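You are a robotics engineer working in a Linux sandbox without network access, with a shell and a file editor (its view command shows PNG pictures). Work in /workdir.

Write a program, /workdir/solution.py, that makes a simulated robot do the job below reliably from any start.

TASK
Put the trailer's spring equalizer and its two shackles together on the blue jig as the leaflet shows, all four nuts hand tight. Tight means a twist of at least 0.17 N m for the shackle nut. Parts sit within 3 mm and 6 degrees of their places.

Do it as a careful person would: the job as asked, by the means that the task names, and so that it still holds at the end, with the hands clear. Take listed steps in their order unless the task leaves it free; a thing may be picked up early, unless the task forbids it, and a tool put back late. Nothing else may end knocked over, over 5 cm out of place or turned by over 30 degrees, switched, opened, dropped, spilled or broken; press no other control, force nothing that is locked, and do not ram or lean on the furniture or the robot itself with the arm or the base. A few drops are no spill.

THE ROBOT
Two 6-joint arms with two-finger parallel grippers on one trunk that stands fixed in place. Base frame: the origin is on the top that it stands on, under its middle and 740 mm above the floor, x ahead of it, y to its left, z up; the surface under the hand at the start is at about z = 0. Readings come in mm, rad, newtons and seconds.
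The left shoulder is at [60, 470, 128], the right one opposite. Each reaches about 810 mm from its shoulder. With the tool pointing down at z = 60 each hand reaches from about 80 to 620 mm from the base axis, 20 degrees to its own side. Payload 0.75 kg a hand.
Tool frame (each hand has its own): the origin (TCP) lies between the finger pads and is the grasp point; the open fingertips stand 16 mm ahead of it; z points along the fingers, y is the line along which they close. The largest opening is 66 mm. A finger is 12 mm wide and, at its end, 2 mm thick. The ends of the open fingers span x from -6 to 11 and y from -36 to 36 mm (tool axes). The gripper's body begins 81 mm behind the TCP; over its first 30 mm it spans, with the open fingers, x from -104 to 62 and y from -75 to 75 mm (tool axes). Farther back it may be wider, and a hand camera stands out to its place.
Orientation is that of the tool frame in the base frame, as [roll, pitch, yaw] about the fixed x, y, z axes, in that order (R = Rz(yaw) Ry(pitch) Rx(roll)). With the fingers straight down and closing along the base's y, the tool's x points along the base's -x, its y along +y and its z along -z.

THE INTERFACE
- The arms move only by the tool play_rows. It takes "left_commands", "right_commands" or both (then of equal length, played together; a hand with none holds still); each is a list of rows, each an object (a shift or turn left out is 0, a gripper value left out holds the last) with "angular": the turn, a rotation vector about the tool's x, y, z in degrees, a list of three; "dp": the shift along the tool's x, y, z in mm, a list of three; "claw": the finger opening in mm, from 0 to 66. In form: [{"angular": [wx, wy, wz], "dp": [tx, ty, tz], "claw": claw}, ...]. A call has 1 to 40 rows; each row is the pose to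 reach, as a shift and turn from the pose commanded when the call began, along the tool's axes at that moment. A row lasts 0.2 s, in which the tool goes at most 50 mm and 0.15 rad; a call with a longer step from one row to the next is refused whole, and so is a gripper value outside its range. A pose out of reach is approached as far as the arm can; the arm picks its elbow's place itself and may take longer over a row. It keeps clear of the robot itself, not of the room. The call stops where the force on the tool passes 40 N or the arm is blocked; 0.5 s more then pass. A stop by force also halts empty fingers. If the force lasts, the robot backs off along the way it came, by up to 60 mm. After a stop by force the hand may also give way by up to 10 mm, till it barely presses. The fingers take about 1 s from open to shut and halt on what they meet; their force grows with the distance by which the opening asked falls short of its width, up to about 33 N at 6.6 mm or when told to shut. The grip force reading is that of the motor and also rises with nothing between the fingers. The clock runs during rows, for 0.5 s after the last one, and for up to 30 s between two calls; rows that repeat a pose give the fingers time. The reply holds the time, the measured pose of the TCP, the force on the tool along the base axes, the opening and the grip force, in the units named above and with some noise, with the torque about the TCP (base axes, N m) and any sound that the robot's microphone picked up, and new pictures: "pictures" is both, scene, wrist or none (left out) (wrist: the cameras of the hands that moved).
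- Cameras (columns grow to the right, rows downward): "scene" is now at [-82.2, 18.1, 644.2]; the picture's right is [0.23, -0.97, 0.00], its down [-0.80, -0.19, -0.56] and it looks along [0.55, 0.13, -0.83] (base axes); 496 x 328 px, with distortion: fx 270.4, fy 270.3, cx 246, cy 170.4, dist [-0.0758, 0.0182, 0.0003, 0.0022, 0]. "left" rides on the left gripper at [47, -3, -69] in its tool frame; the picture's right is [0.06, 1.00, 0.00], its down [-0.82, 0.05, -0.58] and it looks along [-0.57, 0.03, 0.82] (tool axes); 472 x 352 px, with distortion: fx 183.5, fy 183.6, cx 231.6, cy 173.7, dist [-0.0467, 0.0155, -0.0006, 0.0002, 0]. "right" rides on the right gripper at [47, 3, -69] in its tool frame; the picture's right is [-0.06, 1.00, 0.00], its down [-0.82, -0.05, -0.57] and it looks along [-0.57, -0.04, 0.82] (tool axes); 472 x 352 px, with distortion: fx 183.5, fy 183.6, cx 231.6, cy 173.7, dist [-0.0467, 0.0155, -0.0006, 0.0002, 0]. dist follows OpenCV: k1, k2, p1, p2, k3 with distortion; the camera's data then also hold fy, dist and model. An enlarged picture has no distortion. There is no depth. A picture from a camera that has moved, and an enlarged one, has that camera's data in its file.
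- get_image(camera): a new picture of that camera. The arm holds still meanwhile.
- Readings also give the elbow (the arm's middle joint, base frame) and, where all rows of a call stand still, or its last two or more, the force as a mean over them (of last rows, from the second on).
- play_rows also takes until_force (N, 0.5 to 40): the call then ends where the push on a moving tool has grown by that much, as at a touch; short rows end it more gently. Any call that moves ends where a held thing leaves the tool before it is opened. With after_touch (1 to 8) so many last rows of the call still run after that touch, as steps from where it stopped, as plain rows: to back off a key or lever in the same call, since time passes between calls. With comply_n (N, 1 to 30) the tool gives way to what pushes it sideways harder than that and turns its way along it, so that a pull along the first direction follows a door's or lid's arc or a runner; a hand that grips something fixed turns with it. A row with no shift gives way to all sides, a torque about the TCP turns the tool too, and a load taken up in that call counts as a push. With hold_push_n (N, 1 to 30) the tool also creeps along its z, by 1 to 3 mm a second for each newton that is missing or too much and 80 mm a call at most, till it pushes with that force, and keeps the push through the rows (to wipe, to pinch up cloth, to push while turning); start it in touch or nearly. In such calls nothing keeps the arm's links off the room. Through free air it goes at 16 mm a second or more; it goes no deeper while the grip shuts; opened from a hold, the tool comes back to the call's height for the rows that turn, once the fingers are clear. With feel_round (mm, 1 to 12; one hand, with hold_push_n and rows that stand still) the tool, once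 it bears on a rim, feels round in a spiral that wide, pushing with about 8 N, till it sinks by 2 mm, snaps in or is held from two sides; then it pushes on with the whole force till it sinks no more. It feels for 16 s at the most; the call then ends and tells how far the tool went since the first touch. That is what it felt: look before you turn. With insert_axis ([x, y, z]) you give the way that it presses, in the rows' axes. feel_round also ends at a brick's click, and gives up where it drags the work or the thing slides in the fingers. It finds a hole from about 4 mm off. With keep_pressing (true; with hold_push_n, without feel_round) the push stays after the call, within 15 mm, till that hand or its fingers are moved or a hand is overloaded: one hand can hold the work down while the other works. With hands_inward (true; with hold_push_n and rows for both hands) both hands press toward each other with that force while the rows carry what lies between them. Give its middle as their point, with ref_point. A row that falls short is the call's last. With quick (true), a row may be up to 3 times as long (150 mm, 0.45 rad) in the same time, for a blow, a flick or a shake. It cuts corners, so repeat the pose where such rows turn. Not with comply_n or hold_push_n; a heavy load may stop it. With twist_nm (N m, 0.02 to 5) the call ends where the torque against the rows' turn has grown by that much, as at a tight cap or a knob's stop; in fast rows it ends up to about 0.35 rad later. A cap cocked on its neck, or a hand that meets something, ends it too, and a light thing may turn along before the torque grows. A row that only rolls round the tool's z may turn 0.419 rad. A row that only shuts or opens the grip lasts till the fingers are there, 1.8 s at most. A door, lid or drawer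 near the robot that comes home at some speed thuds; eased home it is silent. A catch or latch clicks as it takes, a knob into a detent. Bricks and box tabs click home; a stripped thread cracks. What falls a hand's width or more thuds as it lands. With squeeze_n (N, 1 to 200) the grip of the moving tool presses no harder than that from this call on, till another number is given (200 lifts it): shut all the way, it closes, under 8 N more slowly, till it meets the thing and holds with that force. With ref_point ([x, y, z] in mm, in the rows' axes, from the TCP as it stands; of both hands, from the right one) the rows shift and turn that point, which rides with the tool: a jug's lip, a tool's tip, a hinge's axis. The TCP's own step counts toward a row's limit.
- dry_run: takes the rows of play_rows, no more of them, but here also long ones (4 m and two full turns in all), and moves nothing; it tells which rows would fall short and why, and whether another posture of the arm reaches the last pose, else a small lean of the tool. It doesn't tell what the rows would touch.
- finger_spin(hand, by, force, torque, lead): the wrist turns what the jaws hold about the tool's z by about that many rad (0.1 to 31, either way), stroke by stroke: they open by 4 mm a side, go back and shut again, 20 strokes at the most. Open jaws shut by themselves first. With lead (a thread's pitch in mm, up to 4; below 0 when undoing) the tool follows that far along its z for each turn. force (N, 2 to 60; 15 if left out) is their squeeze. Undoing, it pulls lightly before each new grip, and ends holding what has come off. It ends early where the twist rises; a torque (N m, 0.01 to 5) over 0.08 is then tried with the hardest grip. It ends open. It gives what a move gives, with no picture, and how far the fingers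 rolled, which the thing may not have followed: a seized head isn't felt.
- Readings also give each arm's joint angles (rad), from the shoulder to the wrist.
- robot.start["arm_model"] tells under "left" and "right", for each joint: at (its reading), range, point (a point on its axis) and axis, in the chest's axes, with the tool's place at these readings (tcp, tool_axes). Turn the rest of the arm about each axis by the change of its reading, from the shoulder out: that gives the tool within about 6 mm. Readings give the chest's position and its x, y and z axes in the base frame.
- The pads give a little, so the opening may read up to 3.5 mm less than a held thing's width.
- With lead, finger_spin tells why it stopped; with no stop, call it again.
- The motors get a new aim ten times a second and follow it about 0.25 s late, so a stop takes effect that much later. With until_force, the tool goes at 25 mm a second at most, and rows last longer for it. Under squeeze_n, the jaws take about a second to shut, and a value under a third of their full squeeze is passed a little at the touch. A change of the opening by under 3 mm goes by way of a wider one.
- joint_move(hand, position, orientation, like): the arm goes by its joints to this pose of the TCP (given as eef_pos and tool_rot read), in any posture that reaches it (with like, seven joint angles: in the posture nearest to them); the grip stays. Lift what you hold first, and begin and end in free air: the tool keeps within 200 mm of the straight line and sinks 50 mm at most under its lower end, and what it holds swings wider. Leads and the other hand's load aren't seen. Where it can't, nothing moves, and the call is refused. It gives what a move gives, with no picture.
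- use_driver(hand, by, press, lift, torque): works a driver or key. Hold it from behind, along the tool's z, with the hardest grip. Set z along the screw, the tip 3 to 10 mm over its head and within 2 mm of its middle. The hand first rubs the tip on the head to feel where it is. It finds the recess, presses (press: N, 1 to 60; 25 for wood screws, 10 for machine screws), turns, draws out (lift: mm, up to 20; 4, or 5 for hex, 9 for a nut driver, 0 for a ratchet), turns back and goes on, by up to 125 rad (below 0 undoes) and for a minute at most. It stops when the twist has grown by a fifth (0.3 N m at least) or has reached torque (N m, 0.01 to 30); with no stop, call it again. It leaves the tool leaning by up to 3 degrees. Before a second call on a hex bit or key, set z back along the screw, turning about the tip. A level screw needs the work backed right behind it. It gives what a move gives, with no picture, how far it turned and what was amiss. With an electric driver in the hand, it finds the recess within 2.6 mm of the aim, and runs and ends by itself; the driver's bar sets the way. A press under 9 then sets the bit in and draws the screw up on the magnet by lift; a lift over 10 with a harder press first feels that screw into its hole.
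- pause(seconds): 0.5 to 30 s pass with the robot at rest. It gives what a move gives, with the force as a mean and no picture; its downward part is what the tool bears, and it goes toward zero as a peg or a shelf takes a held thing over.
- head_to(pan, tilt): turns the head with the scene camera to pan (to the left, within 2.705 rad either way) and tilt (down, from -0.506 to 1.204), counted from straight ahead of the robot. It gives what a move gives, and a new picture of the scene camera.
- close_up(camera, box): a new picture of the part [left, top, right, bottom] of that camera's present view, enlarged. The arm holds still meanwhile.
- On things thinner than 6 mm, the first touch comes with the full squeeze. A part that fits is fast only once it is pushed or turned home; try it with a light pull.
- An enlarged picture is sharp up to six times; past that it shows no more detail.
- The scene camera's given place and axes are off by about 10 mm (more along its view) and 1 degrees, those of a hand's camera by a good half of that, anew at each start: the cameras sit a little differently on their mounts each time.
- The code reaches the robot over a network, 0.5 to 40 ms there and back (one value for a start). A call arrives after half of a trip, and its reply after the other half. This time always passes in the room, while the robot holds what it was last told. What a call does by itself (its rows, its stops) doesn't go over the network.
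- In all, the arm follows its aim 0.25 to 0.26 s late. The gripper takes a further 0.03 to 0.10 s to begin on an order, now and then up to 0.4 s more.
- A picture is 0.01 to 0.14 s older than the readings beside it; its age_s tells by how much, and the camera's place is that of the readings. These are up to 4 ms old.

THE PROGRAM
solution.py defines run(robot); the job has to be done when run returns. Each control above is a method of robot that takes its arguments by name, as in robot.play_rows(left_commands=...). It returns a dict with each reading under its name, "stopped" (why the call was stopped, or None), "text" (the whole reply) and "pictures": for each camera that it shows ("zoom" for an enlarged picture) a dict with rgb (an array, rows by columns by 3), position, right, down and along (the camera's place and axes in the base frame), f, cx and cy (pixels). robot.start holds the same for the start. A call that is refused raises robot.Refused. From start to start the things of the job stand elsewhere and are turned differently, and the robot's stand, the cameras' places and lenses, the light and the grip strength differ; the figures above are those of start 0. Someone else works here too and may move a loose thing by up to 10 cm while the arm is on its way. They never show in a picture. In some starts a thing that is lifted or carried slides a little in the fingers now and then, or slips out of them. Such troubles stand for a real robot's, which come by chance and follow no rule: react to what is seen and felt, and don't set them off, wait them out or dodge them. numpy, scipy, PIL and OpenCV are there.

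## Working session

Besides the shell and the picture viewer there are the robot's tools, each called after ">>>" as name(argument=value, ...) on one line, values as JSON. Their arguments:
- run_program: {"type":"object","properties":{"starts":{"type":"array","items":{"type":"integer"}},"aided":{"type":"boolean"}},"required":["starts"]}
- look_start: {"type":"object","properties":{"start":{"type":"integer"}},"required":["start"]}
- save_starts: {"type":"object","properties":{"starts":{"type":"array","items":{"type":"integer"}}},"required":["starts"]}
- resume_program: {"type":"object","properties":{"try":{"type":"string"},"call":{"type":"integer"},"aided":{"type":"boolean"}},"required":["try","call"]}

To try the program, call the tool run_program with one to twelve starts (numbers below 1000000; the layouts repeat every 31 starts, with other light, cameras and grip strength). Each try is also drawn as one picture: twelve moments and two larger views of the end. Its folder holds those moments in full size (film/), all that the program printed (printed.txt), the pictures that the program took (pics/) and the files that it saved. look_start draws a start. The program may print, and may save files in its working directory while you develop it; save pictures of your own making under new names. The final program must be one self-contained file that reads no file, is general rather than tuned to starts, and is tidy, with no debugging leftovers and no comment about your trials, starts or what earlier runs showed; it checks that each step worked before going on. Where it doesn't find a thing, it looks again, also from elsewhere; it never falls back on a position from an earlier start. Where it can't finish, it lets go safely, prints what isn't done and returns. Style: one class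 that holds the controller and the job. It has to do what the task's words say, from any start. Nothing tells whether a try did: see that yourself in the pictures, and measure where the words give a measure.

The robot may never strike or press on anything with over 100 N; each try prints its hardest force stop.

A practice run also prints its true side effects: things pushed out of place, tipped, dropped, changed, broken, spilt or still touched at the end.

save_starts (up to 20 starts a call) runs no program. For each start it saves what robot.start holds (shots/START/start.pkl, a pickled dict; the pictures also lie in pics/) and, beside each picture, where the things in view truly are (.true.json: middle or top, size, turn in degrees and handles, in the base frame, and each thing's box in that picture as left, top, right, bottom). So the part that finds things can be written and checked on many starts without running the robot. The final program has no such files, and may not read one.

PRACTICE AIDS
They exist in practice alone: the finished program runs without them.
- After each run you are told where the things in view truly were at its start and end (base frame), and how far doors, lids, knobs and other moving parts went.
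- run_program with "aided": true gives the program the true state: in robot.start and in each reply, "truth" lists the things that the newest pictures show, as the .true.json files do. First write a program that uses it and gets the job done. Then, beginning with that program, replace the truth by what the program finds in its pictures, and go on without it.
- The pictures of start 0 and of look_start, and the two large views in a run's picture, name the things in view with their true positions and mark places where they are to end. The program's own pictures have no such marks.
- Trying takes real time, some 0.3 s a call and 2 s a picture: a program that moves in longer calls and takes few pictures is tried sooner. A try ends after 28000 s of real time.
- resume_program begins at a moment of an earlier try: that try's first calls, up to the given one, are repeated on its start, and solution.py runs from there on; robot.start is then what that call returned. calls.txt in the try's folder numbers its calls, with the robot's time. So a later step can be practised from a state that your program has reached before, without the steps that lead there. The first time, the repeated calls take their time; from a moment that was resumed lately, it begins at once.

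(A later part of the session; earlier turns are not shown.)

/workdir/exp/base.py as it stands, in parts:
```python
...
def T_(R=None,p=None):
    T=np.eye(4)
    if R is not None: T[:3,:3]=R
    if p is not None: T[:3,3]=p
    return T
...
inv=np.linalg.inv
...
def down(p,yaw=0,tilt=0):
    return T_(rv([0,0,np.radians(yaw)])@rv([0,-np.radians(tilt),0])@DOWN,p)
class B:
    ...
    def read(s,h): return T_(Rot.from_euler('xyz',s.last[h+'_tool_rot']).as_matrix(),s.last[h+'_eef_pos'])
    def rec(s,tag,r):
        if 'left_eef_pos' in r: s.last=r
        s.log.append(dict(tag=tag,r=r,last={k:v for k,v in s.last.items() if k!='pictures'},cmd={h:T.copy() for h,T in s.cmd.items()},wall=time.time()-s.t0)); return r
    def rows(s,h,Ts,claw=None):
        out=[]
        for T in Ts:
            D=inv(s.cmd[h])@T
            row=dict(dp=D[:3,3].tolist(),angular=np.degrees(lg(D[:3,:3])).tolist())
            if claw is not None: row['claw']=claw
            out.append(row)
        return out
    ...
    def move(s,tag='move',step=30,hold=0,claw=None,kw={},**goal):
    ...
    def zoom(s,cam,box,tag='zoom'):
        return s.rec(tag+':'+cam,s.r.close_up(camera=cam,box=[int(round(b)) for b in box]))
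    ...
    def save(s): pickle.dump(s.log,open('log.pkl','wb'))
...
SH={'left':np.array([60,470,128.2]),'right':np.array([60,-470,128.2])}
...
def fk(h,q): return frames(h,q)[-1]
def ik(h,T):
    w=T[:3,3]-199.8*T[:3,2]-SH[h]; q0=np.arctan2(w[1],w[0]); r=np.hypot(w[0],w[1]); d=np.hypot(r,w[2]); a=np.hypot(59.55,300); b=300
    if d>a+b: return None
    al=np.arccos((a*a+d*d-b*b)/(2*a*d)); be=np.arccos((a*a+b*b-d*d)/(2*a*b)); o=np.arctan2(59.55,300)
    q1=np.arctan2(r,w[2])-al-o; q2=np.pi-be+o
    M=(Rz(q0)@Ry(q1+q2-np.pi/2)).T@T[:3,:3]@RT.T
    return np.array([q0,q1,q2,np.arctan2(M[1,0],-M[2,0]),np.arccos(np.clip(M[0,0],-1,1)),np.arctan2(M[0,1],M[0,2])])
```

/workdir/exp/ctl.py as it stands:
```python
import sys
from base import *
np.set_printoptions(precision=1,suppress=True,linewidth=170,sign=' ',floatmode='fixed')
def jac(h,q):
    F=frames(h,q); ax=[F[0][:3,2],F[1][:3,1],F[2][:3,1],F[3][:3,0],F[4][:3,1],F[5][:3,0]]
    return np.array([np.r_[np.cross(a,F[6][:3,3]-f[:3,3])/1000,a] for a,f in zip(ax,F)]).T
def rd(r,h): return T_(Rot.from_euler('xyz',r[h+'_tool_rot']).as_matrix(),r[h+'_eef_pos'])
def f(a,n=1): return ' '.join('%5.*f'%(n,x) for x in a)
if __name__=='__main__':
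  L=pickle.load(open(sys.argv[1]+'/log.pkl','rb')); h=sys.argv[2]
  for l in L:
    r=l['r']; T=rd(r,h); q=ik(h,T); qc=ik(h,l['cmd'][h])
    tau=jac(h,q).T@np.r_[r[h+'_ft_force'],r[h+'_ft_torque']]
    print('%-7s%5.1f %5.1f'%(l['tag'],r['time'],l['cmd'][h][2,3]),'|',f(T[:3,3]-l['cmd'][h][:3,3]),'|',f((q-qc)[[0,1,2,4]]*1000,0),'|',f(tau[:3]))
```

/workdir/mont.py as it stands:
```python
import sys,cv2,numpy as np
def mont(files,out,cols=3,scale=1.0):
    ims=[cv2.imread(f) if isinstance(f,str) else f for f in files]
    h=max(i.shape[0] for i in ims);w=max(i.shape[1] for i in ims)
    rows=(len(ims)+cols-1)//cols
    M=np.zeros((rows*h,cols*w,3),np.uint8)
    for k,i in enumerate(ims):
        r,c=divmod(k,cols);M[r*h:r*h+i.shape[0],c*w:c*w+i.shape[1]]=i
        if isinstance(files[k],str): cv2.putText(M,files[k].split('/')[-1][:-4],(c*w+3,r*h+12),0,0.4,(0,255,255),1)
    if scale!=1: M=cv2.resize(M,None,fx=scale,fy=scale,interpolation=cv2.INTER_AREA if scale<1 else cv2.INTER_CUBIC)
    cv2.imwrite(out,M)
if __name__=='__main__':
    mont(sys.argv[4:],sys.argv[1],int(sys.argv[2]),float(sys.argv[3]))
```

>>> run_program(starts=[5])

```text
start 5: the program ran to its end; ended at 102 s after 106 calls; force stops 0; side effects: none; picture: runs/006_start5/film.png
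truly, at the start (base frame, mm): black equalizer middle [483.0, 282.0, 31.0], turned 37.0 degrees; two bolt shackle link middle [78.0, 315.0, 12.0], turned 162.0 degrees; shackle strap middle [410.0, -210.0, 22.0], turned -90.0 degrees; two bolt shackle link middle [86.0, 93.0, 12.0], turned 178.0 degrees; shackle strap middle [410.0, -275.0, 22.0], turned -90.0 degrees; bronze bushing middle [276.0, 238.0, 31.0], turned 143.0 degrees; bronze bushing middle [173.0, 403.0, 11.0], turned 179.0 degrees; bronze bushing middle [334.0, 334.0, 31.0], turned -4.0 degrees; bronze bushing middle [319.0, 189.0, 31.0], turned 172.0 degrees; bronze bushing middle [228.0, 331.0, 31.0], turned -126.0 degrees; shackle washer middle [300.0, -200.0, 19.0], turned -90.0 degrees; shackle washer middle [300.0, -255.0, 19.0], turned -90.0 degrees; shackle washer middle [300.0, -310.0, 19.0], turned -90.0 degrees; shackle washer middle [300.0, -365.0, 19.0], turned -90.0 degrees; shackle nut middle [500.0, -312.0, 11.0], turned 157.0 degrees; shackle nut middle [150.0, -80.0, 11.0], turned 80.0 degrees
truly, at the end (base frame, mm): black equalizer middle [483.0, 282.0, 31.0], turned 37.0 degrees; two bolt shackle link middle [78.0, 315.0, 12.0], turned 162.0 degrees; shackle strap middle [410.0, -210.0, 22.0], turned -90.0 degrees; two bolt shackle link middle [86.0, 93.0, 12.0], turned 178.0 degrees; shackle strap middle [410.0, -275.0, 22.0], turned -90.0 degrees; bronze bushing middle [276.0, 238.0, 31.0], turned 143.0 degrees; bronze bushing middle [173.0, 403.0, 11.0], turned 179.0 degrees; bronze bushing middle [334.0, 334.0, 31.0], turned -4.0 degrees; bronze bushing middle [319.0, 189.0, 31.0], turned 172.0 degrees; bronze bushing middle [228.0, 331.0, 31.0], turned -126.0 degrees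; shackle washer middle [300.0, -200.0, 19.0], turned -90.0 degrees; shackle washer middle [300.0, -255.0, 19.0], turned -90.0 degrees; shackle washer middle [300.0, -310.0, 19.0], turned -90.0 degrees; shackle washer middle [300.0, -365.0, 19.0], turned -90.0 degrees; shackle nut middle [500.0, -312.0, 11.0], turned 157.0 degrees; shackle nut middle [150.0, -80.0, 11.0], turned 80.0 degrees
every row is in reach
left hand would fall short: row 1 (row 1: the arm is stretched; short by 289.0 mm and 0.0 rad; no clear posture reaches the last pose from here)
```

```bash
cd /workdir && ./py exp/ctl.py runs/006_start5 left
```

```text
start    0.0 221.8 |   0.0   0.0   0.0 |     0     0     0     0 |   0.2  -0.4  -0.5
A        1.6 220.0 |   2.3  -1.6  -9.3 |     2    34   -21    19 |   0.5  -0.7  -5.0
A        2.5 170.0 |   1.5  -0.9  -7.6 |     2    30   -21    21 |  -0.3  -0.5  -4.5
Apause   4.0 170.0 |   1.1  -0.7  -8.1 |     1    29   -17    19 |  -0.1  -0.6  -4.5
Apause   5.5 170.0 |   0.9  -0.6  -8.0 |     1    29   -17    19 |  -0.2  -0.3  -4.1
Apause   7.0 170.0 |   0.7  -0.5  -7.9 |     1    28   -16    19 |   0.5  -0.5  -3.7
Apause   8.6 170.0 |   0.7  -0.3  -7.8 |     1    27   -15    19 |  -0.1  -0.4  -3.5
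Astill   9.3 170.0 |   0.7  -0.2  -7.7 |     1    27   -15    19 |   0.2  -0.2  -3.1
Astill  10.0 170.0 |   0.6  -0.2  -7.6 |     0    25   -13    17 |   0.0  -0.2  -3.1
Astill  10.8 170.0 |   0.6  -0.2  -7.6 |     0    25   -13    17 |  -0.1  -0.0  -2.8
Astill  11.5 170.0 |   0.5  -0.2  -7.5 |     0    25   -13    17 |   0.3   0.2  -2.4
Astill5 13.0 170.0 |   0.4  -0.2  -7.3 |     1    24   -12    16 |   0.0  -0.1  -2.4
Astill5 14.6 170.0 |   0.2  -0.2  -7.2 |     1    24   -12    17 |   0.1   0.4  -2.2
Aclaw   16.5 170.0 |   0.1  -0.2  -6.9 |     0    23   -13    17 |  -0.3   0.1  -1.9
Bdn     17.2 169.0 |   0.1  -0.1  -5.9 |     0    23   -15    20 |  -0.4  -0.0  -3.0
Bdn     17.9 168.0 |   0.4  -0.5  -5.6 |     1    22   -15    17 |  -0.0  -1.4  -4.7
Bdn     18.7 167.0 |   0.3  -0.5  -4.7 |    -0    22   -18    21 |  -0.1  -0.9  -4.5
Bdn     19.6 166.0 |   0.1  -0.6  -4.8 |    -0    20   -15    17 |  -0.2  -1.6  -4.8
Bdn     20.3 165.0 |  -0.1  -0.3  -4.5 |    -1    21   -16    21 |   0.1  -0.3  -2.9
Bdn     21.1 164.0 |   0.2  -0.6  -3.9 |    -0    19   -16    18 |   0.3  -1.4  -4.1
Bdn     21.8 163.0 |   0.1  -0.3  -4.1 |     0    19   -15    19 |  -0.0  -1.1  -4.4
Bdn     22.5 162.0 |   0.3  -0.5  -3.2 |    -0    18   -17    20 |   0.1  -1.1  -3.9
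Bdn     23.3 161.0 |   0.0  -0.5  -3.7 |    -1    18   -15    18 |   0.2  -1.3  -4.4
Bdn     24.0 160.0 |   0.0  -0.4  -3.2 |    -1    17   -16    19 |  -0.1  -0.8  -3.7
Bdn     24.7 159.0 |   0.1  -0.5  -2.7 |     0    17   -16    19 |   0.2  -1.3  -4.1
Bdn     25.4 158.0 |   0.2  -0.6  -2.0 |     0    17   -19    21 |   0.4  -1.5  -4.0
Bup     26.2 159.0 |   0.2  -0.5  -3.1 |     0    17   -16    18 |   0.4  -0.6  -2.4
Bup     26.9 160.0 |   0.1  -0.5  -4.0 |     0    17   -13    15 |  -0.0   0.4  -0.9
Bup     27.6 161.0 |  -0.3  -0.1  -5.0 |    -1    17    -9    13 |  -0.3   1.2   0.2
Bup     28.4 162.0 |  -0.6   0.3  -5.9 |    -1    18    -8    15 |  -0.1   1.7   1.2
Bup     29.1 163.0 |  -0.7   0.4  -6.7 |    -1    18    -5    12 |  -0.2   2.2   2.1
Bup     29.8 164.0 |  -1.1   1.0  -7.4 |    -0    17    -1    11 |  -0.3   2.1   2.6
Bup     30.6 165.0 |  -1.3   1.4  -8.1 |    -1    17     1    11 |  -0.2   2.6   3.1
Bup     31.3 166.0 |  -1.1   1.1  -7.4 |    -1    18    -2    13 |   0.3   2.6   3.2
Bup     32.0 167.0 |  -1.1   1.0  -8.1 |    -1    18    -1    11 |  -0.2   2.1   2.9
Bup     32.8 168.0 |  -1.3   1.4  -8.7 |    -1    17     3     9 |  -0.1   2.5   2.3
Bup     33.5 169.0 |  -1.1   1.2  -7.9 |    -1    18    -0    12 |   0.5   2.6   3.4
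Bup     34.2 170.0 |  -1.1   1.2  -7.8 |    -1    17    -0    12 |  -0.0   3.0   3.5
Bup     34.9 171.0 |  -1.1   1.0  -7.1 |    -1    18    -3    14 |  -0.1   2.1   3.2
Bup     35.7 172.0 |  -0.8   0.6  -6.3 |    -0    18    -6    16 |   0.2   2.7   3.2
Bup     36.4 173.0 |  -0.9   0.7  -7.0 |    -0    18    -4    13 |   0.2   1.8   2.2
Bup     37.1 174.0 |  -0.9   1.1  -7.9 |    -1    18    -1    12 |  -0.1   2.6   2.8
Bup     37.9 175.0 |  -1.3   1.5  -8.6 |    -0    19     0    13 |   0.0   2.7   2.8
Bup     38.6 176.0 |  -0.9   1.0  -7.4 |    -1    18    -3    14 |   0.1   2.2   3.0
Bup     39.3 177.0 |  -1.0   1.2  -8.0 |     0    18    -1    13 |  -0.2   2.7   3.3
Bup     40.0 178.0 |  -1.0   0.6  -7.5 |    -1    18    -3    13 |  -0.3   2.1   3.3
Bup     40.8 179.0 |  -1.2   1.2  -8.0 |    -1    18    -1    13 |  -0.1   2.5   3.3
Bup     41.5 180.0 |  -1.3   1.3  -8.7 |    -1    18     2    11 |  -0.1   2.8   3.0
Bup     42.3 181.0 |  -0.9   0.8  -7.1 |    -1    18    -4    14 |  -0.2   2.2   2.3
Bup     43.1 182.0 |  -1.0   1.3  -7.6 |    -0    16     1    12 |  -0.2   2.8   3.5
Bpause  44.6 182.0 |  -0.8   1.0  -6.8 |     0    16    -2    13 |   0.5   2.4   2.8
Bpause  46.1 182.0 |  -0.7   0.6  -6.0 |    -1    16    -5    14 |  -0.4   1.7   1.9
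Bpause  47.6 182.0 |  -0.6   0.5  -5.5 |    -1    17    -7    16 |  -0.4   1.8   1.9
Bstill  48.4 182.0 |  -0.4   0.6  -5.3 |    -0    17    -8    17 |  -0.0   2.0   2.1
Bstill  49.1 182.0 |  -0.3   0.5  -5.1 |    -0    16    -8    15 |  -0.1   1.3   1.3
Bstill  49.8 182.0 |  -0.3   0.5  -4.9 |     0    15    -7    14 |  -0.1   1.0   1.1
Cdn     50.5 179.0 |   0.1  -0.4  -2.0 |     0    15   -17    20 |  -0.6  -0.7  -3.1
Cdn     51.3 176.0 |   0.4  -0.4  -0.9 |     0    14   -18    20 |   0.5  -1.7  -3.8
Cdn     52.0 173.0 |   0.0  -0.2  -1.9 |    -0    14   -15    18 |   0.0  -1.4  -4.0
Cdn     52.7 170.0 |   0.2  -0.8  -0.5 |    -0    14   -20    21 |  -0.3  -1.6  -3.8
Cdn     53.5 167.0 |   0.0  -0.2  -0.2 |    -0    12   -18    21 |  -0.1  -1.7  -4.2
Cdn     54.2 164.0 |   0.0  -0.4   0.7 |    -1    11   -19    21 |  -0.2  -1.8  -3.9
Cdn     54.9 161.0 |  -0.2   0.2  -0.6 |    -1    11   -14    20 |   0.1  -1.4  -3.8
Cdn     55.7 158.0 |   0.0  -0.3   1.2 |    -1     9   -17    20 |  -0.2  -1.3  -3.4
Cdn     56.4 155.0 |   0.0   0.3   1.1 |    -0     7   -14    19 |  -0.1  -1.8  -3.6
Cdn     57.1 152.0 |  -0.2   0.1   1.1 |    -1     7   -14    19 |   0.2  -1.7  -3.5
Cdn     57.9 149.0 |  -0.1   0.1   1.9 |     0     6   -15    19 |  -0.4  -1.4  -3.2
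Cdn     58.6 146.0 |  -0.3   0.3   3.3 |    -0     2   -15    20 |  -0.0  -1.8  -3.2
D       59.7 220.0 |  -0.8   1.2  -2.1 |     0     8    -6    16 |   0.1   2.0   3.8
Dslow   65.3 170.0 |   0.4  -0.7   0.8 |    -0    12   -21    21 |  -0.2  -1.6  -3.7
Dslow   67.8 160.0 |   0.0  -0.1   0.8 |    -0     9   -16    20 |  -0.4  -1.5  -3.5
Dslow   72.3 150.0 |  -0.1   0.1   2.5 |    -0     4   -15    18 |   0.3  -1.6  -3.2
D       73.5 220.0 |  -0.6   1.1  -2.0 |     1     8    -6    15 |  -0.4   2.0   4.0
Duf     76.0 170.0 |   0.3  -0.7   0.4 |    -1    11   -18    19 |  -0.2  -1.6  -3.5
Duf     78.5 170.0 |   0.1  -0.4  -0.1 |    -0    11   -17    19 |  -0.1  -1.3  -2.7
Duf     79.5 160.0 |   0.3  -0.5   1.7 |     0     9   -19    20 |  -0.2  -1.5  -3.3
Ex      80.2 160.0 |  -0.4  -0.4   1.5 |    -1     7   -16    18 |   0.1  -1.5  -3.1
Ex      80.9 160.0 |  -1.2  -0.4   1.3 |    -3     6   -13    18 |  -0.3  -1.6  -2.3
Ex      81.7 160.0 |  -1.6  -0.1   1.2 |    -4     4   -10    17 |  -0.7  -0.5  -1.2
Ex      82.4 160.0 |  -2.2   0.2   1.1 |    -4     3    -8    16 |  -0.3  -0.2  -0.2
Ex      83.1 160.0 |  -2.3   0.7   1.2 |    -4     0    -4    15 |   0.0   1.6   3.6
Ex      83.8 160.0 |  -2.2   1.0   1.5 |    -3    -1    -4    15 |  -0.5   1.2   3.4
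Ex      84.6 160.0 |  -2.8   0.9   1.7 |    -4    -2    -2    14 |  -0.0   1.2   3.4
Ex      85.3 160.0 |  -2.0   0.9   1.8 |    -2    -1    -5    15 |  -0.6   0.9   2.0
Ex      86.0 160.0 |  -1.2   0.9   1.8 |    -1     1    -8    16 |   0.1   0.8   1.9
Ex      86.8 160.0 |  -0.5   0.8   1.9 |     0     3   -11    18 |   0.2   0.7   1.1
Ex      87.5 160.0 |   0.1   0.8   1.9 |     1     4   -13    18 |   0.4  -0.6  -1.5
Ex      88.2 160.0 |   0.7   0.8   1.8 |     2     6   -15    19 |  -0.1  -0.4  -1.2
Ex      89.0 160.0 |   1.3   0.8   1.7 |     3     7   -16    19 |   0.1  -0.9  -1.6
Ex      89.7 160.0 |   1.8   0.7   1.6 |     3     9   -19    21 |   0.1  -1.0  -1.8
Ex      90.4 160.0 |   1.3   0.3   1.3 |     2     9   -18    20 |   0.3  -1.2  -2.0
Ex      91.2 160.0 |   1.2   0.4   0.0 |     3    11   -17    19 |   0.5  -1.6  -3.8
Ex      91.9 160.0 |   1.5   0.4  -0.5 |     2    12   -17    19 |  -0.0  -1.4  -3.6
Ex      92.6 160.0 |   1.6   0.2  -0.9 |     3    14   -19    20 |   0.1  -1.4  -4.1
Ex      93.3 160.0 |   1.8   0.3  -1.3 |     4    16   -20    21 |  -0.2  -0.7  -3.6
Ex      94.1 160.0 |   1.6   0.4  -1.9 |     3    17   -19    21 |   0.3  -1.2  -4.1
Ex      94.8 160.0 |   1.5   0.6  -3.0 |     3    18   -17    20 |   0.1  -1.3  -4.1
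D       95.9 220.0 |  -1.1   0.2   0.1 |    -2     6   -10    15 |   0.3   1.9   4.6
jm      96.9 170.0 |  -0.5  -0.5  -4.3 |    -1    11    -2     4 |  -0.9  -1.7  -2.6
jm      97.8 170.0 |  -0.6  -0.6  -5.4 |    -1    11     1     0 |  -0.6  -1.4  -1.8
Fstill  98.5 170.0 |  -0.6  -0.5  -5.6 |    -1    11     2    -1 |   0.2  -1.3  -1.8
Fstill  99.3 170.0 |  -0.6  -0.4  -5.8 |    -1    11     3    -1 |  -0.4  -1.2  -1.6
Fdn    100.0 167.0 |  -0.4  -0.6  -4.7 |    -1    10     0     0 |  -0.0  -2.5  -3.3
Fdn    100.8 164.0 |  -0.9   0.2  -5.6 |    -1     8     6    -2 |  -0.5  -1.6  -2.7
Fdn    101.5 161.0 |  -0.7   0.1  -4.6 |    -1     8     4    -1 |  -0.5  -1.7  -2.6
```

```bash
cd /workdir && cat > exp/ctl2.py <<'EOF'
from ctl import *
for s in (2,5,11):
 L=pickle.load(open(f'runs/005_start{s}/log.pkl','rb')); h='left'
 for j in (0,3,4):
    ls=[l for l in L if l['tag']=='fr%d'%j]
    q0=ik(h,ls[-1]['cmd'][h]); J=jac(h,q0)[:3,j]; u=J/np.linalg.norm(J); p0=ls[-1]['cmd'][h][:3,3]
    if s==2: print('cmd',j,f([(l['cmd'][h][:3,3]-p0)@u for l in ls]))
    print('   ',j,f([(np.array(l['r'][h+'_eef_pos'])-p0)@u for l in ls]))
EOF
./py exp/ctl2.py;  ./py exp/ctl.py runs/006_start5 right | awk 'NR%3==0'
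```

```text
cmd 0   0.9   1.9   2.8   3.8   5.6   7.5   6.6   5.6   4.7   3.8   2.8   1.9   0.0  -1.9  -3.8  -7.5  -6.6  -5.6  -4.7  -3.8  -1.9   0.0
    0   0.5   0.5   0.8   2.5   3.8   5.8   5.8   5.9   5.6   4.6   3.8   3.0   0.8  -1.8  -3.1  -6.5  -7.3  -7.2  -7.1  -6.5  -4.8  -2.3
cmd 3   1.2   2.4   3.6   4.8   7.2   9.5   8.3   7.2   6.0   4.8   3.6   2.4   0.0  -2.4  -4.8  -9.5  -8.3  -7.2  -6.0  -4.8  -2.4   0.0
    3  -0.2   0.5   2.0   3.1   5.8   8.2   8.2   6.9   5.4   5.2   4.0   2.6  -0.3  -1.8  -4.5  -9.9  -9.8  -8.5  -8.4  -5.6  -3.3  -0.7
cmd 4   1.2   2.4   3.6   4.8   7.2   9.6   8.4   7.2   6.0   4.8   3.6   2.4   0.0  -2.4  -4.8  -9.6  -8.4  -7.2  -6.0  -4.8  -2.4   0.0
    4   1.5   3.3   4.8   5.0   6.8  10.0  10.4   8.8   7.6   6.6   6.0   5.7   2.0   0.2  -3.8  -6.5  -7.3  -6.8  -5.2  -3.8  -2.3   0.9
    0   1.2   1.4   1.7   1.7   3.3   6.4   6.8   6.0   5.7   4.7   3.0   1.9   0.6  -1.0  -2.5  -6.5  -6.8  -6.9  -6.8  -5.2  -3.8  -2.5
    3   0.1   0.2   2.1   3.3   5.9   8.3   8.3   6.6   6.2   4.9   3.6   2.0   0.3  -2.4  -4.7  -9.4  -9.4  -9.4  -7.7  -5.2  -2.7   0.1
    4   0.9   3.0   3.1   5.4   7.3   9.1   9.6   8.7   7.9   7.4   5.1   4.2   0.2  -0.7  -4.4  -7.5  -7.7  -7.1  -4.9  -4.8  -3.0   0.1
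    0   0.2   0.4   0.5   2.0   4.3   5.9   6.1   6.0   5.5   5.3   5.2   3.6   0.4  -1.2  -3.2  -5.6  -5.7  -5.7  -5.8  -5.7  -3.7  -1.4
    3  -0.1   2.7   2.7   4.3   6.7   7.3   7.3   7.2   5.8   4.3   3.8   2.3  -0.7  -2.4  -5.3  -9.3  -9.4  -9.2  -6.2  -6.1  -3.8  -1.0
    4   1.1   2.4   3.7   3.9   6.2  10.3  10.3   9.7   7.9   7.0   6.6   3.6   3.5   0.2  -2.6  -7.4  -7.6  -6.7  -6.0  -4.1  -2.6   0.2
A        2.5 170.0 |  -0.2  -2.0   6.9 |    -3   -10   -10    17 |   0.0  -1.8  -1.9
Apause   7.0 170.0 |  -0.7  -1.9   4.8 |    -1    -7    -7    16 |   0.3  -1.1  -1.0
Astill  10.0 170.0 |  -0.9  -2.2   4.1 |    -2    -7    -4    14 |  -0.2  -1.3  -0.8
Astill5 13.0 170.0 |  -1.0  -2.2   3.6 |    -1    -5    -5    16 |   0.1  -0.8  -0.0
Bdn     17.2 169.0 |  -1.0  -1.7   4.0 |    -1    -6    -5    14 |  -0.3  -1.7  -2.1
Bdn     19.6 166.0 |  -0.6  -1.6   4.8 |    -1    -6    -8    16 |   0.1  -2.6  -2.8
Bdn     21.8 163.0 |  -0.3  -0.8   5.2 |    -1    -7    -8    13 |  -0.5  -2.0  -2.2
Bdn     24.0 160.0 |  -0.2  -0.6   4.9 |    -1    -6    -8    12 |   0.1  -2.3  -2.2
Bup     26.2 159.0 |  -0.7  -1.0   4.5 |     0    -6    -7    13 |   0.1  -2.3  -2.5
Bup     28.4 162.0 |  -0.9  -1.5   1.1 |    -0    -4     2     5 |   0.2   0.5   1.9
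Bup     30.6 165.0 |  -2.0  -2.7  -1.7 |     0    -1     8     7 |   0.2   1.5   3.2
Bup     32.8 168.0 |  -2.0  -2.7  -3.1 |    -0     0    10     5 |   0.4   1.8   4.1
Bup     34.9 171.0 |  -1.8  -2.6  -3.1 |    -1     2     7     7 |  -0.1   1.7   4.1
Bup     37.1 174.0 |  -1.8  -2.4  -3.7 |    -1     3     9     5 |  -0.3   2.2   4.2
Bup     39.3 177.0 |  -1.8  -2.6  -4.1 |    -1     5     7     8 |   0.0   1.7   3.8
Bup     41.5 180.0 |  -1.6  -2.2  -4.0 |    -1     6     5     9 |  -0.3   1.6   3.1
Bpause  44.6 182.0 |  -1.3  -2.0  -4.7 |    -0     6     7     5 |   0.1   1.9   3.2
Bstill  48.4 182.0 |  -1.1  -1.7  -4.2 |    -1     6     6     5 |   0.1   0.9   1.7
Cdn     50.5 179.0 |  -0.2  -0.9  -1.0 |    -1     5    -4    10 |  -0.2  -0.9  -1.9
Cdn     52.7 170.0 |   0.1  -0.6   2.0 |    -1     1    -9    12 |  -0.1  -1.5  -2.4
Cdn     54.9 161.0 |  -0.3  -1.1   3.0 |    -1    -2    -7    14 |  -0.1  -1.7  -2.4
Cdn     57.1 152.0 |   0.1  -0.6   4.9 |    -1    -6    -9    13 |  -0.4  -1.6  -1.8
D       59.7 220.0 |  -0.7  -0.9 -12.2 |     0    21    13     2 |  -0.7   2.4   2.3
Dslow   72.3 150.0 |  -0.8  -1.1   3.2 |    -0    -4    -6    14 |  -0.0  -1.8  -2.5
Duf     78.5 170.0 |  -0.4  -0.7  -0.5 |     0     6    -7    14 |  -0.1  -1.2  -3.1
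Ex      80.9 160.0 |  -1.3  -0.7   1.6 |     1    -2    -3    10 |   0.0  -0.4   0.1
Ex      83.1 160.0 |  -2.6  -1.4   1.5 |     2    -5     2    10 |   0.0   0.2   3.0
Ex      85.3 160.0 |  -2.6  -1.7   1.8 |     2    -7     4     8 |   0.6   0.7   3.0
Ex      87.5 160.0 |  -0.5  -1.7   1.7 |    -2    -3    -2    10 |  -0.0  -0.4  -0.0
Ex      89.7 160.0 |   0.1  -1.2   0.0 |    -2     4    -5    11 |   0.1  -1.6  -3.1
Ex      91.9 160.0 |   0.0  -1.6  -2.4 |    -3     8    -3    12 |  -0.3  -0.9  -3.3
Ex      94.1 160.0 |   0.8  -1.0  -2.7 |    -4    12    -7    12 |  -0.2  -1.0  -3.0
jm      96.9 220.0 |  -1.8   0.3  -9.8 |     4    19     7     6 |   0.0   2.3   2.4
Fstill  99.3 170.0 |  -0.5   0.0  -3.0 |     1     7    -0     3 |   0.6  -1.7  -2.3
Fdn    101.5 161.0 |   0.0   0.0  -0.9 |    -0     4    -2     4 |   0.2  -1.8  -1.8
```

```bash
cd /workdir
cat exp/base.py - > solution.py <<'EOF'
def run(robot):
    b=B(robot); rng=np.random.default_rng(0)
    base={'left':down([330,100,150],-30),'right':down([330,-160,150],30)}
    b.move('A',**base)
    for h in SH:
        r=robot.joint_move(hand=h,position=base[h][:3,3].tolist(),orientation=Rot.from_matrix(base[h][:3,:3]).as_euler('xyz').tolist()); b.cmd[h]=base[h]; b.rec('jm',r)
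    q0={h:ik(h,base[h]) for h in SH}
    def play(tag,dqs,**kw):
        Ts={h:[fk(h,q0[h]+d) for d in dqs] for h in SH}
        r=robot.play_rows(**{h+'_commands':b.rows(h,Ts[h]) for h in SH},**kw)
        for h in SH: b.cmd[h]=Ts[h][-1]
        b.rec(tag,r)
    W=np.array([0,0,0,1,1,1])*1e-3; S=np.array([0,1,0,0,0,0])*1e-3; D=np.array([4,18,8,4,4,5])*1e-3
    M={'direct':lambda d:[d],'jiggle':lambda d:[d+8*S,d],'dither':lambda d:[d+8*W+6*S,d-6*W-6*S,d+4*W+6*S,d-2*W-6*S,d],'side':lambda d:[d-25*W,d-25*W,d],'hold':lambda d:[d]*5}
    for m,fn in M.items():
        for i in range(14): play(m,fn(rng.uniform(-10,10,6)*W))
    M={'alldither':lambda d:[d+a*D for a in (1.6,-1.4,1.25,-1.1,1,-.85,.7,-.5,0)],'alldither2':lambda d:[d+a*D for a in (1.5,1.5,-1.25,-1.25,1.1,1.1,-1,-1,.8,.8,-.6,0)]}
    for m,fn in M.items():
        for i in range(14): play(m,fn(rng.uniform(-5,5,6)*1e-3))
    play('x',[0*W])
    for i in range(1,21): play('ramp',[i*1.5*np.array([0,0,0,1,0,0])*1e-3])
    for i in range(21,41): d=i*1.5*np.array([0,0,0,1,0,0])*1e-3; play('rampj',[d+8*S,d])
    b.save()
EOF
cat > exp/ctl3.py <<'EOF'
from ctl import *
import glob
for d in sorted(glob.glob('runs/'+sys.argv[1]+'_*')):
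 L=pickle.load(open(d+'/log.pkl','rb'))
 for h in SH:
  for m in ('direct','jiggle','dither','side','hold','alldither','alldither2'):
    ls=[l for l in L if l['tag']==m][1:]
    e=np.array([np.r_[rd(l['r'],h)[:3,3]-l['cmd'][h][:3,3],(ik(h,rd(l['r'],h))-ik(h,l['cmd'][h]))*1000] for l in ls])
    print(h[0],'%-11s'%m,'sd',f(e.std(0)[:3],2),'|',f(e.std(0)[3:]),' mean',f(e.mean(0)[3:],0))
  for m in('ramp','rampj'):
    ls=[l for l in L if l['tag']==m]; J=jac(h,ik(h,ls[0]['cmd'][h]))[:3,3]; u=J/np.linalg.norm(J)
    print(m,f(np.diff([np.array(l['r'][h+'_eef_pos'])@u for l in ls])))
EOF
```

```text
(no output)
```

>>> run_program(starts=[5])

```text
start 5: the program ran to its end; ended at 195 s after 142 calls; force stops 0; side effects: none; picture: runs/007_start5/film.png
truly, at the start (base frame, mm): black equalizer middle [483.0, 282.0, 31.0], turned 37.0 degrees; two bolt shackle link middle [78.0, 315.0, 12.0], turned 162.0 degrees; shackle strap middle [410.0, -210.0, 22.0], turned -90.0 degrees; two bolt shackle link middle [86.0, 93.0, 12.0], turned 178.0 degrees; shackle strap middle [410.0, -275.0, 22.0], turned -90.0 degrees; bronze bushing middle [276.0, 238.0, 31.0], turned 143.0 degrees; bronze bushing middle [173.0, 403.0, 11.0], turned 179.0 degrees; bronze bushing middle [334.0, 334.0, 31.0], turned -4.0 degrees; bronze bushing middle [319.0, 189.0, 31.0], turned 172.0 degrees; bronze bushing middle [228.0, 331.0, 31.0], turned -126.0 degrees; shackle washer middle [300.0, -200.0, 19.0], turned -90.0 degrees; shackle washer middle [300.0, -255.0, 19.0], turned -90.0 degrees; shackle washer middle [300.0, -310.0, 19.0], turned -90.0 degrees; shackle washer middle [300.0, -365.0, 19.0], turned -90.0 degrees; shackle nut middle [500.0, -312.0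, 11.0], turned 157.0 degrees; shackle nut middle [150.0, -80.0, 11.0], turned 80.0 degrees
truly, at the end (base frame, mm): black equalizer middle [483.0, 282.0, 31.0], turned 37.0 degrees; two bolt shackle link middle [78.0, 315.0, 12.0], turned 162.0 degrees; shackle strap middle [410.0, -210.0, 22.0], turned -90.0 degrees; two bolt shackle link middle [86.0, 93.0, 12.0], turned 178.0 degrees; shackle strap middle [410.0, -275.0, 22.0], turned -90.0 degrees; bronze bushing middle [276.0, 238.0, 31.0], turned 143.0 degrees; bronze bushing middle [173.0, 403.0, 11.0], turned 179.0 degrees; bronze bushing middle [334.0, 334.0, 31.0], turned -4.0 degrees; bronze bushing middle [319.0, 189.0, 31.0], turned 172.0 degrees; bronze bushing middle [228.0, 331.0, 31.0], turned -126.0 degrees; shackle washer middle [300.0, -200.0, 19.0], turned -90.0 degrees; shackle washer middle [300.0, -255.0, 19.0], turned -90.0 degrees; shackle washer middle [300.0, -310.0, 19.0], turned -90.0 degrees; shackle washer middle [300.0, -365.0, 19.0], turned -90.0 degrees; shackle nut middle [150.0, -80.0, 11.0], turned 80.0 degrees; shackle nut middle [118.0, -130.0, 6.0], turned -65.0 degrees
```

```bash
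cd /workdir && ./py exp/ctl3.py 007
```

```text
l direct      sd  0.87  0.63  0.53 |   0.3   0.5   2.1   4.6   3.4   2.8  mean    -1    22     5     1    -1    -2
l jiggle      sd  0.46  0.61  0.33 |   0.4   0.5   1.5   1.8   3.0   1.8  mean    -1    21     8     1    -0    -3
l dither      sd  0.33  0.44  0.14 |   0.5   0.6   0.9   1.1   2.3   1.4  mean    -1    20     8    -0    -3    -1
l side        sd  0.46  0.44  0.28 |   0.4   0.4   1.3   2.0   3.3   2.3  mean    -1    19     8    -4    -5    -3
l hold        sd  0.52  0.50  0.16 |   0.4   0.4   0.8   3.3   1.6   3.1  mean    -1    18     8     1    -3    -1
l alldither   sd  0.60  0.68  1.30 |   1.0   2.8   2.8   1.1   2.7   1.9  mean    -1    22    12     0    -7    -2
l alldither2  sd  0.70  0.72  1.19 |   1.4   2.3   4.1   1.6   3.5   2.0  mean    -2    22     9    -0    -4    -3
ramp   0.8   0.4   0.5   0.4   0.1   0.3   0.1   0.0   0.4   2.0   0.1   0.0   0.1   1.1   0.1   0.0   0.1   0.0   0.0
rampj   0.4   0.1   0.5   0.3   0.1   0.1   0.8   0.1   0.2   1.1  -0.3   0.5   0.9  -0.0  -0.0   0.4   0.2   0.0   0.1
r direct      sd  0.58  0.71  0.61 |   0.8   0.9   1.4   3.2   2.7   4.6  mean     1     6     6     0    -0     0
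r jiggle      sd  0.40  0.43  0.62 |   0.6   1.6   0.8   2.0   2.3   2.8  mean     1    11     5    -0    -0    -0
r dither      sd  0.47  0.34  0.24 |   0.6   0.5   0.8   1.1   2.9   2.0  mean    -0    13     6    -0    -2    -0
r side        sd  0.59  0.53  0.22 |   0.7   0.8   1.1   2.0   3.1   2.8  mean    -0    14     6    -4    -6    -5
r hold        sd  0.45  0.80  0.11 |   0.6   0.4   0.6   3.0   4.0   3.4  mean     2    15     7    -1    -2     2
r alldither   sd  0.41  0.56  0.99 |   0.7   2.4   2.3   0.9   1.9   1.6  mean     0    21     8    -1    -1     0
r alldither2  sd  0.77  0.69  0.72 |   1.7   2.6   3.1   1.4   2.3   1.9  mean    -0    19    10    -1    -4     0
ramp   0.5   1.0   0.1   0.1   0.0   0.1   2.0   0.1   0.1   0.1   0.1   0.5   1.6   0.0   0.1   0.2   0.0   0.1   0.2
rampj   0.8   0.0   0.1  -0.0   0.1   1.2   0.0  -0.4   1.3   0.0   0.1   0.3   0.2   1.1  -0.1   0.2   0.1   0.3   0.9
```

```bash
cd /workdir && cat exp/base.py - > solution.py <<'EOF'
def run(robot):
    b=B(robot); rng=np.random.default_rng(0)
    def go(h,T,tag='move',claw=None):
        q0=ik(h,b.cmd[h]); q1=ik(h,T)
        n=int(np.ceil(max(np.abs(q1-q0)/[.05,.05,.06,.09,.09,.09]).clip(2,38)))
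        Ts=[fk(h,q0+(q1-q0)*k/n) for k in range(1,n+1)]
        r=robot.play_rows(**{h+'_commands':b.rows(h,Ts+[T],claw)},quick=True); b.cmd[h]=T; b.rec(tag,r)
        if r['stopped'] or 'reach' in r['text']: print(tag,r['stopped'],r['text'][-150:])
    def sync(h):
        T=b.cmd[h]; b.rec('jm',robot.joint_move(hand=h,position=T[:3,3].tolist(),orientation=Rot.from_matrix(T[:3,:3]).as_euler('xyz').tolist()))
    b.move(left=down([330,470,280]),right=down([330,-470,280]))
    for h in SH: sync(h)
    b.rec('head',robot.head_to(pan=0,tilt=1.0))
    ps=b.log[-1]['r']['pictures']['scene']
    def proj(p,X):
        v=np.array(X)-p['position']; z=v@p['along']; return p['cx']+p['f']*(v@p['right'])/z,p['cy']+p['f']*(v@p['down'])/z,z
    f=ps['f']
    for v in (-0.15,0.22):
        for u in (-0.52,0,0.52):
            cx=ps['cx']+u*f; cy=ps['cy']+v*f
            b.zoom('scene',[max(0,cx-0.32*f),cy-0.21*f,min(496,cx+0.32*f),cy+0.21*f],'tile')
    jobs={'right':[('link',(252,-49,50),150,75),('strap',(460,-225,22),70,62),('washer',(350,-260,19),65,30),('nut',(417,-292,15),65,24),('nut2',(195,-351,11),65,24),('jig',(405,15,20),170,120)],
          'left':[('link2',(293,493,12),90,70),('bush',(231,272,31),95,36),('eq',(418,268,31),110,100),('jig',(405,15,20),170,120),('pegs',(300,280,10),200,170)]}
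    for h in jobs:
        p0=robot.start['pictures'][h]; M=inv(T_(Rot.from_euler('xyz',robot.start[h+'_tool_rot']).as_matrix(),robot.start[h+'_eef_pos']))@T_(np.array([p0['right'],p0['down'],p0['along']]).T,p0['position'])
        for name,P,z,rad in jobs[h]:
            P=np.array(P,float); az=np.arctan2(*(P-SH[h])[1::-1]); first=True
            for dy,tilt in ((-1.9,0),(-1,15),(0,25),(0,-15),(1,10),(1.9,0)):
                R=down([0,0,0],np.degrees(az+dy),tilt)[:3,:3]
                T=T_(R,P-R[:,2]*(z-P[2])/np.cos(np.radians(tilt)))
                if name=='jig': T[:3,3]-=110*np.array([np.cos(az),np.sin(az),0])
                q=ik(h,T)
                if q is None or q[2]<0.5 or q[2]>2.9: continue
                if first:
                    U=T.copy(); U[2,3]=max(U[2,3],170)
                    if ik(h,U) is not None: go(h,U)
                    first=False
                go(h,T)
                C=b.read(h)@M; v=(P-C[:3,3])@C[:3,:3]; u,w=231.6+183.5*v[0]/v[2],173.7+183.5*v[1]/v[2]; s=min(170,183.5*(rad+6)/v[2])
                u=np.clip(u,s*1.34,472-s*1.34); w=np.clip(w,s,352-s)
                b.zoom(h,[u-s*1.34,w-s,u+s*1.34,w+s],name)
            U=b.cmd[h].copy(); U[2,3]=max(U[2,3],170)
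            if ik(h,U) is not None: go(h,U)
        sg=1 if h=='left' else -1
        go(h,down([330,150*sg,170],-60*sg))
        for c in (66,44,22,8):
            b.move(**{h:b.cmd[h]},hold=4,claw=c)
            b.zoom(h,[116,100,348,273],'fing')
        b.move(**{h:b.cmd[h]},hold=4,claw=66)
        if h=='right':
          for yaw,tilt in ((0,0),(90,0),(180,0),(90,45),(0,-38)):
            go(h,down([330,-150,200],yaw,tilt))
            u,v,z=proj(ps,b.read(h)[:3,3]-90*b.read(h)[:3,2]); v=max(v,72); b.zoom('scene',[u-108,v-72,u+108,v+72],'hand')
        go(h,down([330,470*sg,280]))
    go('left',down([300,200,250],-90,50))
    for yaw in (0,90):
        go('right',down([330,-120,150],yaw,0)); b.zoom('left',[86,50,378,268],'hand')
    b.save()
EOF
```

```text
(no output)
```

>>> run_program(starts=[0])

```text
start 0: the program crashed; ended at 147 s after 85 calls; force stops 0; side effects: none; picture: runs/008_start0/film.png
truly, at the start (base frame, mm): black equalizer middle [418.0, 268.0, 31.0], turned 178.0 degrees; two bolt shackle link middle [293.0, 493.0, 12.0], turned -102.0 degrees; shackle strap middle [460.0, -160.0, 22.0], turned -90.0 degrees; two bolt shackle link middle [252.0, -49.0, 51.0], turned -128.0 degrees; shackle strap middle [460.0, -225.0, 22.0], turned -90.0 degrees; bronze bushing middle [278.0, 59.0, 31.0], turned 60.0 degrees; bronze bushing middle [231.0, 272.0, 31.0], turned -127.0 degrees; bronze bushing middle [164.0, 315.0, 22.0], turned -114.0 degrees; bronze bushing middle [219.0, 56.0, 31.0], turned 135.0 degrees; bronze bushing middle [361.0, 385.0, 31.0], turned -112.0 degrees; shackle washer middle [350.0, -150.0, 19.0], turned -90.0 degrees; shackle washer middle [350.0, -205.0, 19.0], turned -90.0 degrees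; shackle washer middle [350.0, -260.0, 19.0], turned -90.0 degrees; shackle washer middle [350.0, -315.0, 19.0], turned -90.0 degrees; shackle nut middle [417.0, -292.0, 15.0], turned 26.0 degrees; shackle nut middle [195.0, -351.0, 11.0], turned -98.0 degrees
truly, at the end (base frame, mm): black equalizer middle [418.0, 268.0, 31.0], turned 178.0 degrees; two bolt shackle link middle [293.0, 493.0, 12.0], turned -102.0 degrees; shackle strap middle [460.0, -160.0, 22.0], turned -90.0 degrees; two bolt shackle link middle [252.0, -49.0, 51.0], turned -128.0 degrees; shackle strap middle [460.0, -225.0, 22.0], turned -90.0 degrees; bronze bushing middle [278.0, 59.0, 31.0], turned 60.0 degrees; bronze bushing middle [231.0, 272.0, 31.0], turned -127.0 degrees; bronze bushing middle [164.0, 315.0, 22.0], turned -114.0 degrees; bronze bushing middle [219.0, 56.0, 31.0], turned 135.0 degrees; bronze bushing middle [361.0, 385.0, 31.0], turned -112.0 degrees; shackle washer middle [350.0, -150.0, 19.0], turned -90.0 degrees; shackle washer middle [350.0, -205.0, 19.0], turned -90.0 degrees; shackle washer middle [350.0, -260.0, 19.0], turned -90.0 degrees; shackle washer middle [350.0, -315.0, 19.0], turned -90.0 degrees; shackle nut middle [417.0, -292.0, 15.0], turned 26.0 degrees; shackle nut middle [195.0, -351.0, 11.0], turned -98.0 degrees
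move None  z of: [1.396, -2.443]
chest position: [0.0, 0.0, 128.2]
chest axes: [[1.0, 0.0, 0.0], [0.0, 1.0, 0.0], [0.0, 0.0, 1.0]]
head pan, tilt: [-0.002, 1.0]
move None  z of: [1.396, -2.443]
chest position: [0.0, 0.0, 128.2]
chest axes: [[1.0, 0.0, 0.0], [0.0, 1.0, 0.0], [0.0, 0.0, 1.0]]
head pan, tilt: [-0.002, 1.0]
Traceback (most recent call last):
  File "solution.py", line 108, in run
    b.zoom(h,[u-s*1.34,w-s,u+s*1.34,w+s],name)
    ~~~~~~^^^^^^^^^^^^^^^^^^^^^^^^^^^^^^^^^^^^
  File "solution.py", line 47, in zoom
    return s.rec(tag+':'+cam,s.r.close_up(camera=cam,box=[int(round(b)) for b in box]))
                             ~~~~~~~~~~~~^^^^^^^^^^^^^^^^^^^^^^^^^^^^^^^^^^^^^^^^^^^^^
Refused: 714 is not a number from 0 to 352
```

```bash
cd /workdir && cat > exp/v1.py <<'EOF'
from dev import *
L=pickle.load(open('runs/008_start0/log.pkl','rb'))
def ims(t): return [l['r']['pictures']['zoom']['rgb'][...,::-1] for l in L if l['tag'].split(':')[0]==t]
mont([np.clip(i*1.6,0,255).astype(np.uint8) for i in ims('hand')+ims('fing')[1:3]],'pics/a.png',3)
mont([ims('link')[1],ims('link')[3],ims('link2')[0],ims('link2')[2],ims('strap')[0],ims('washer')[0],ims('nut')[1],ims('nut2')[1],ims('bush')[1],ims('eq')[0],ims('eq')[-1],ims('pegs')[2]],'pics/b.png',3)
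EOF
./py exp/v1.py
```

```text
Traceback (most recent call last):
  File "/workdir/exp/v1.py", line 2, in <module>
    L=pickle.load(open('runs/008_start0/log.pkl','rb'))
                  ~~~~^^^^^^^^^^^^^^^^^^^^^^^^^^^^^^^^
FileNotFoundError: [Errno 2] No such file or directory: 'runs/008_start0/log.pkl'
```

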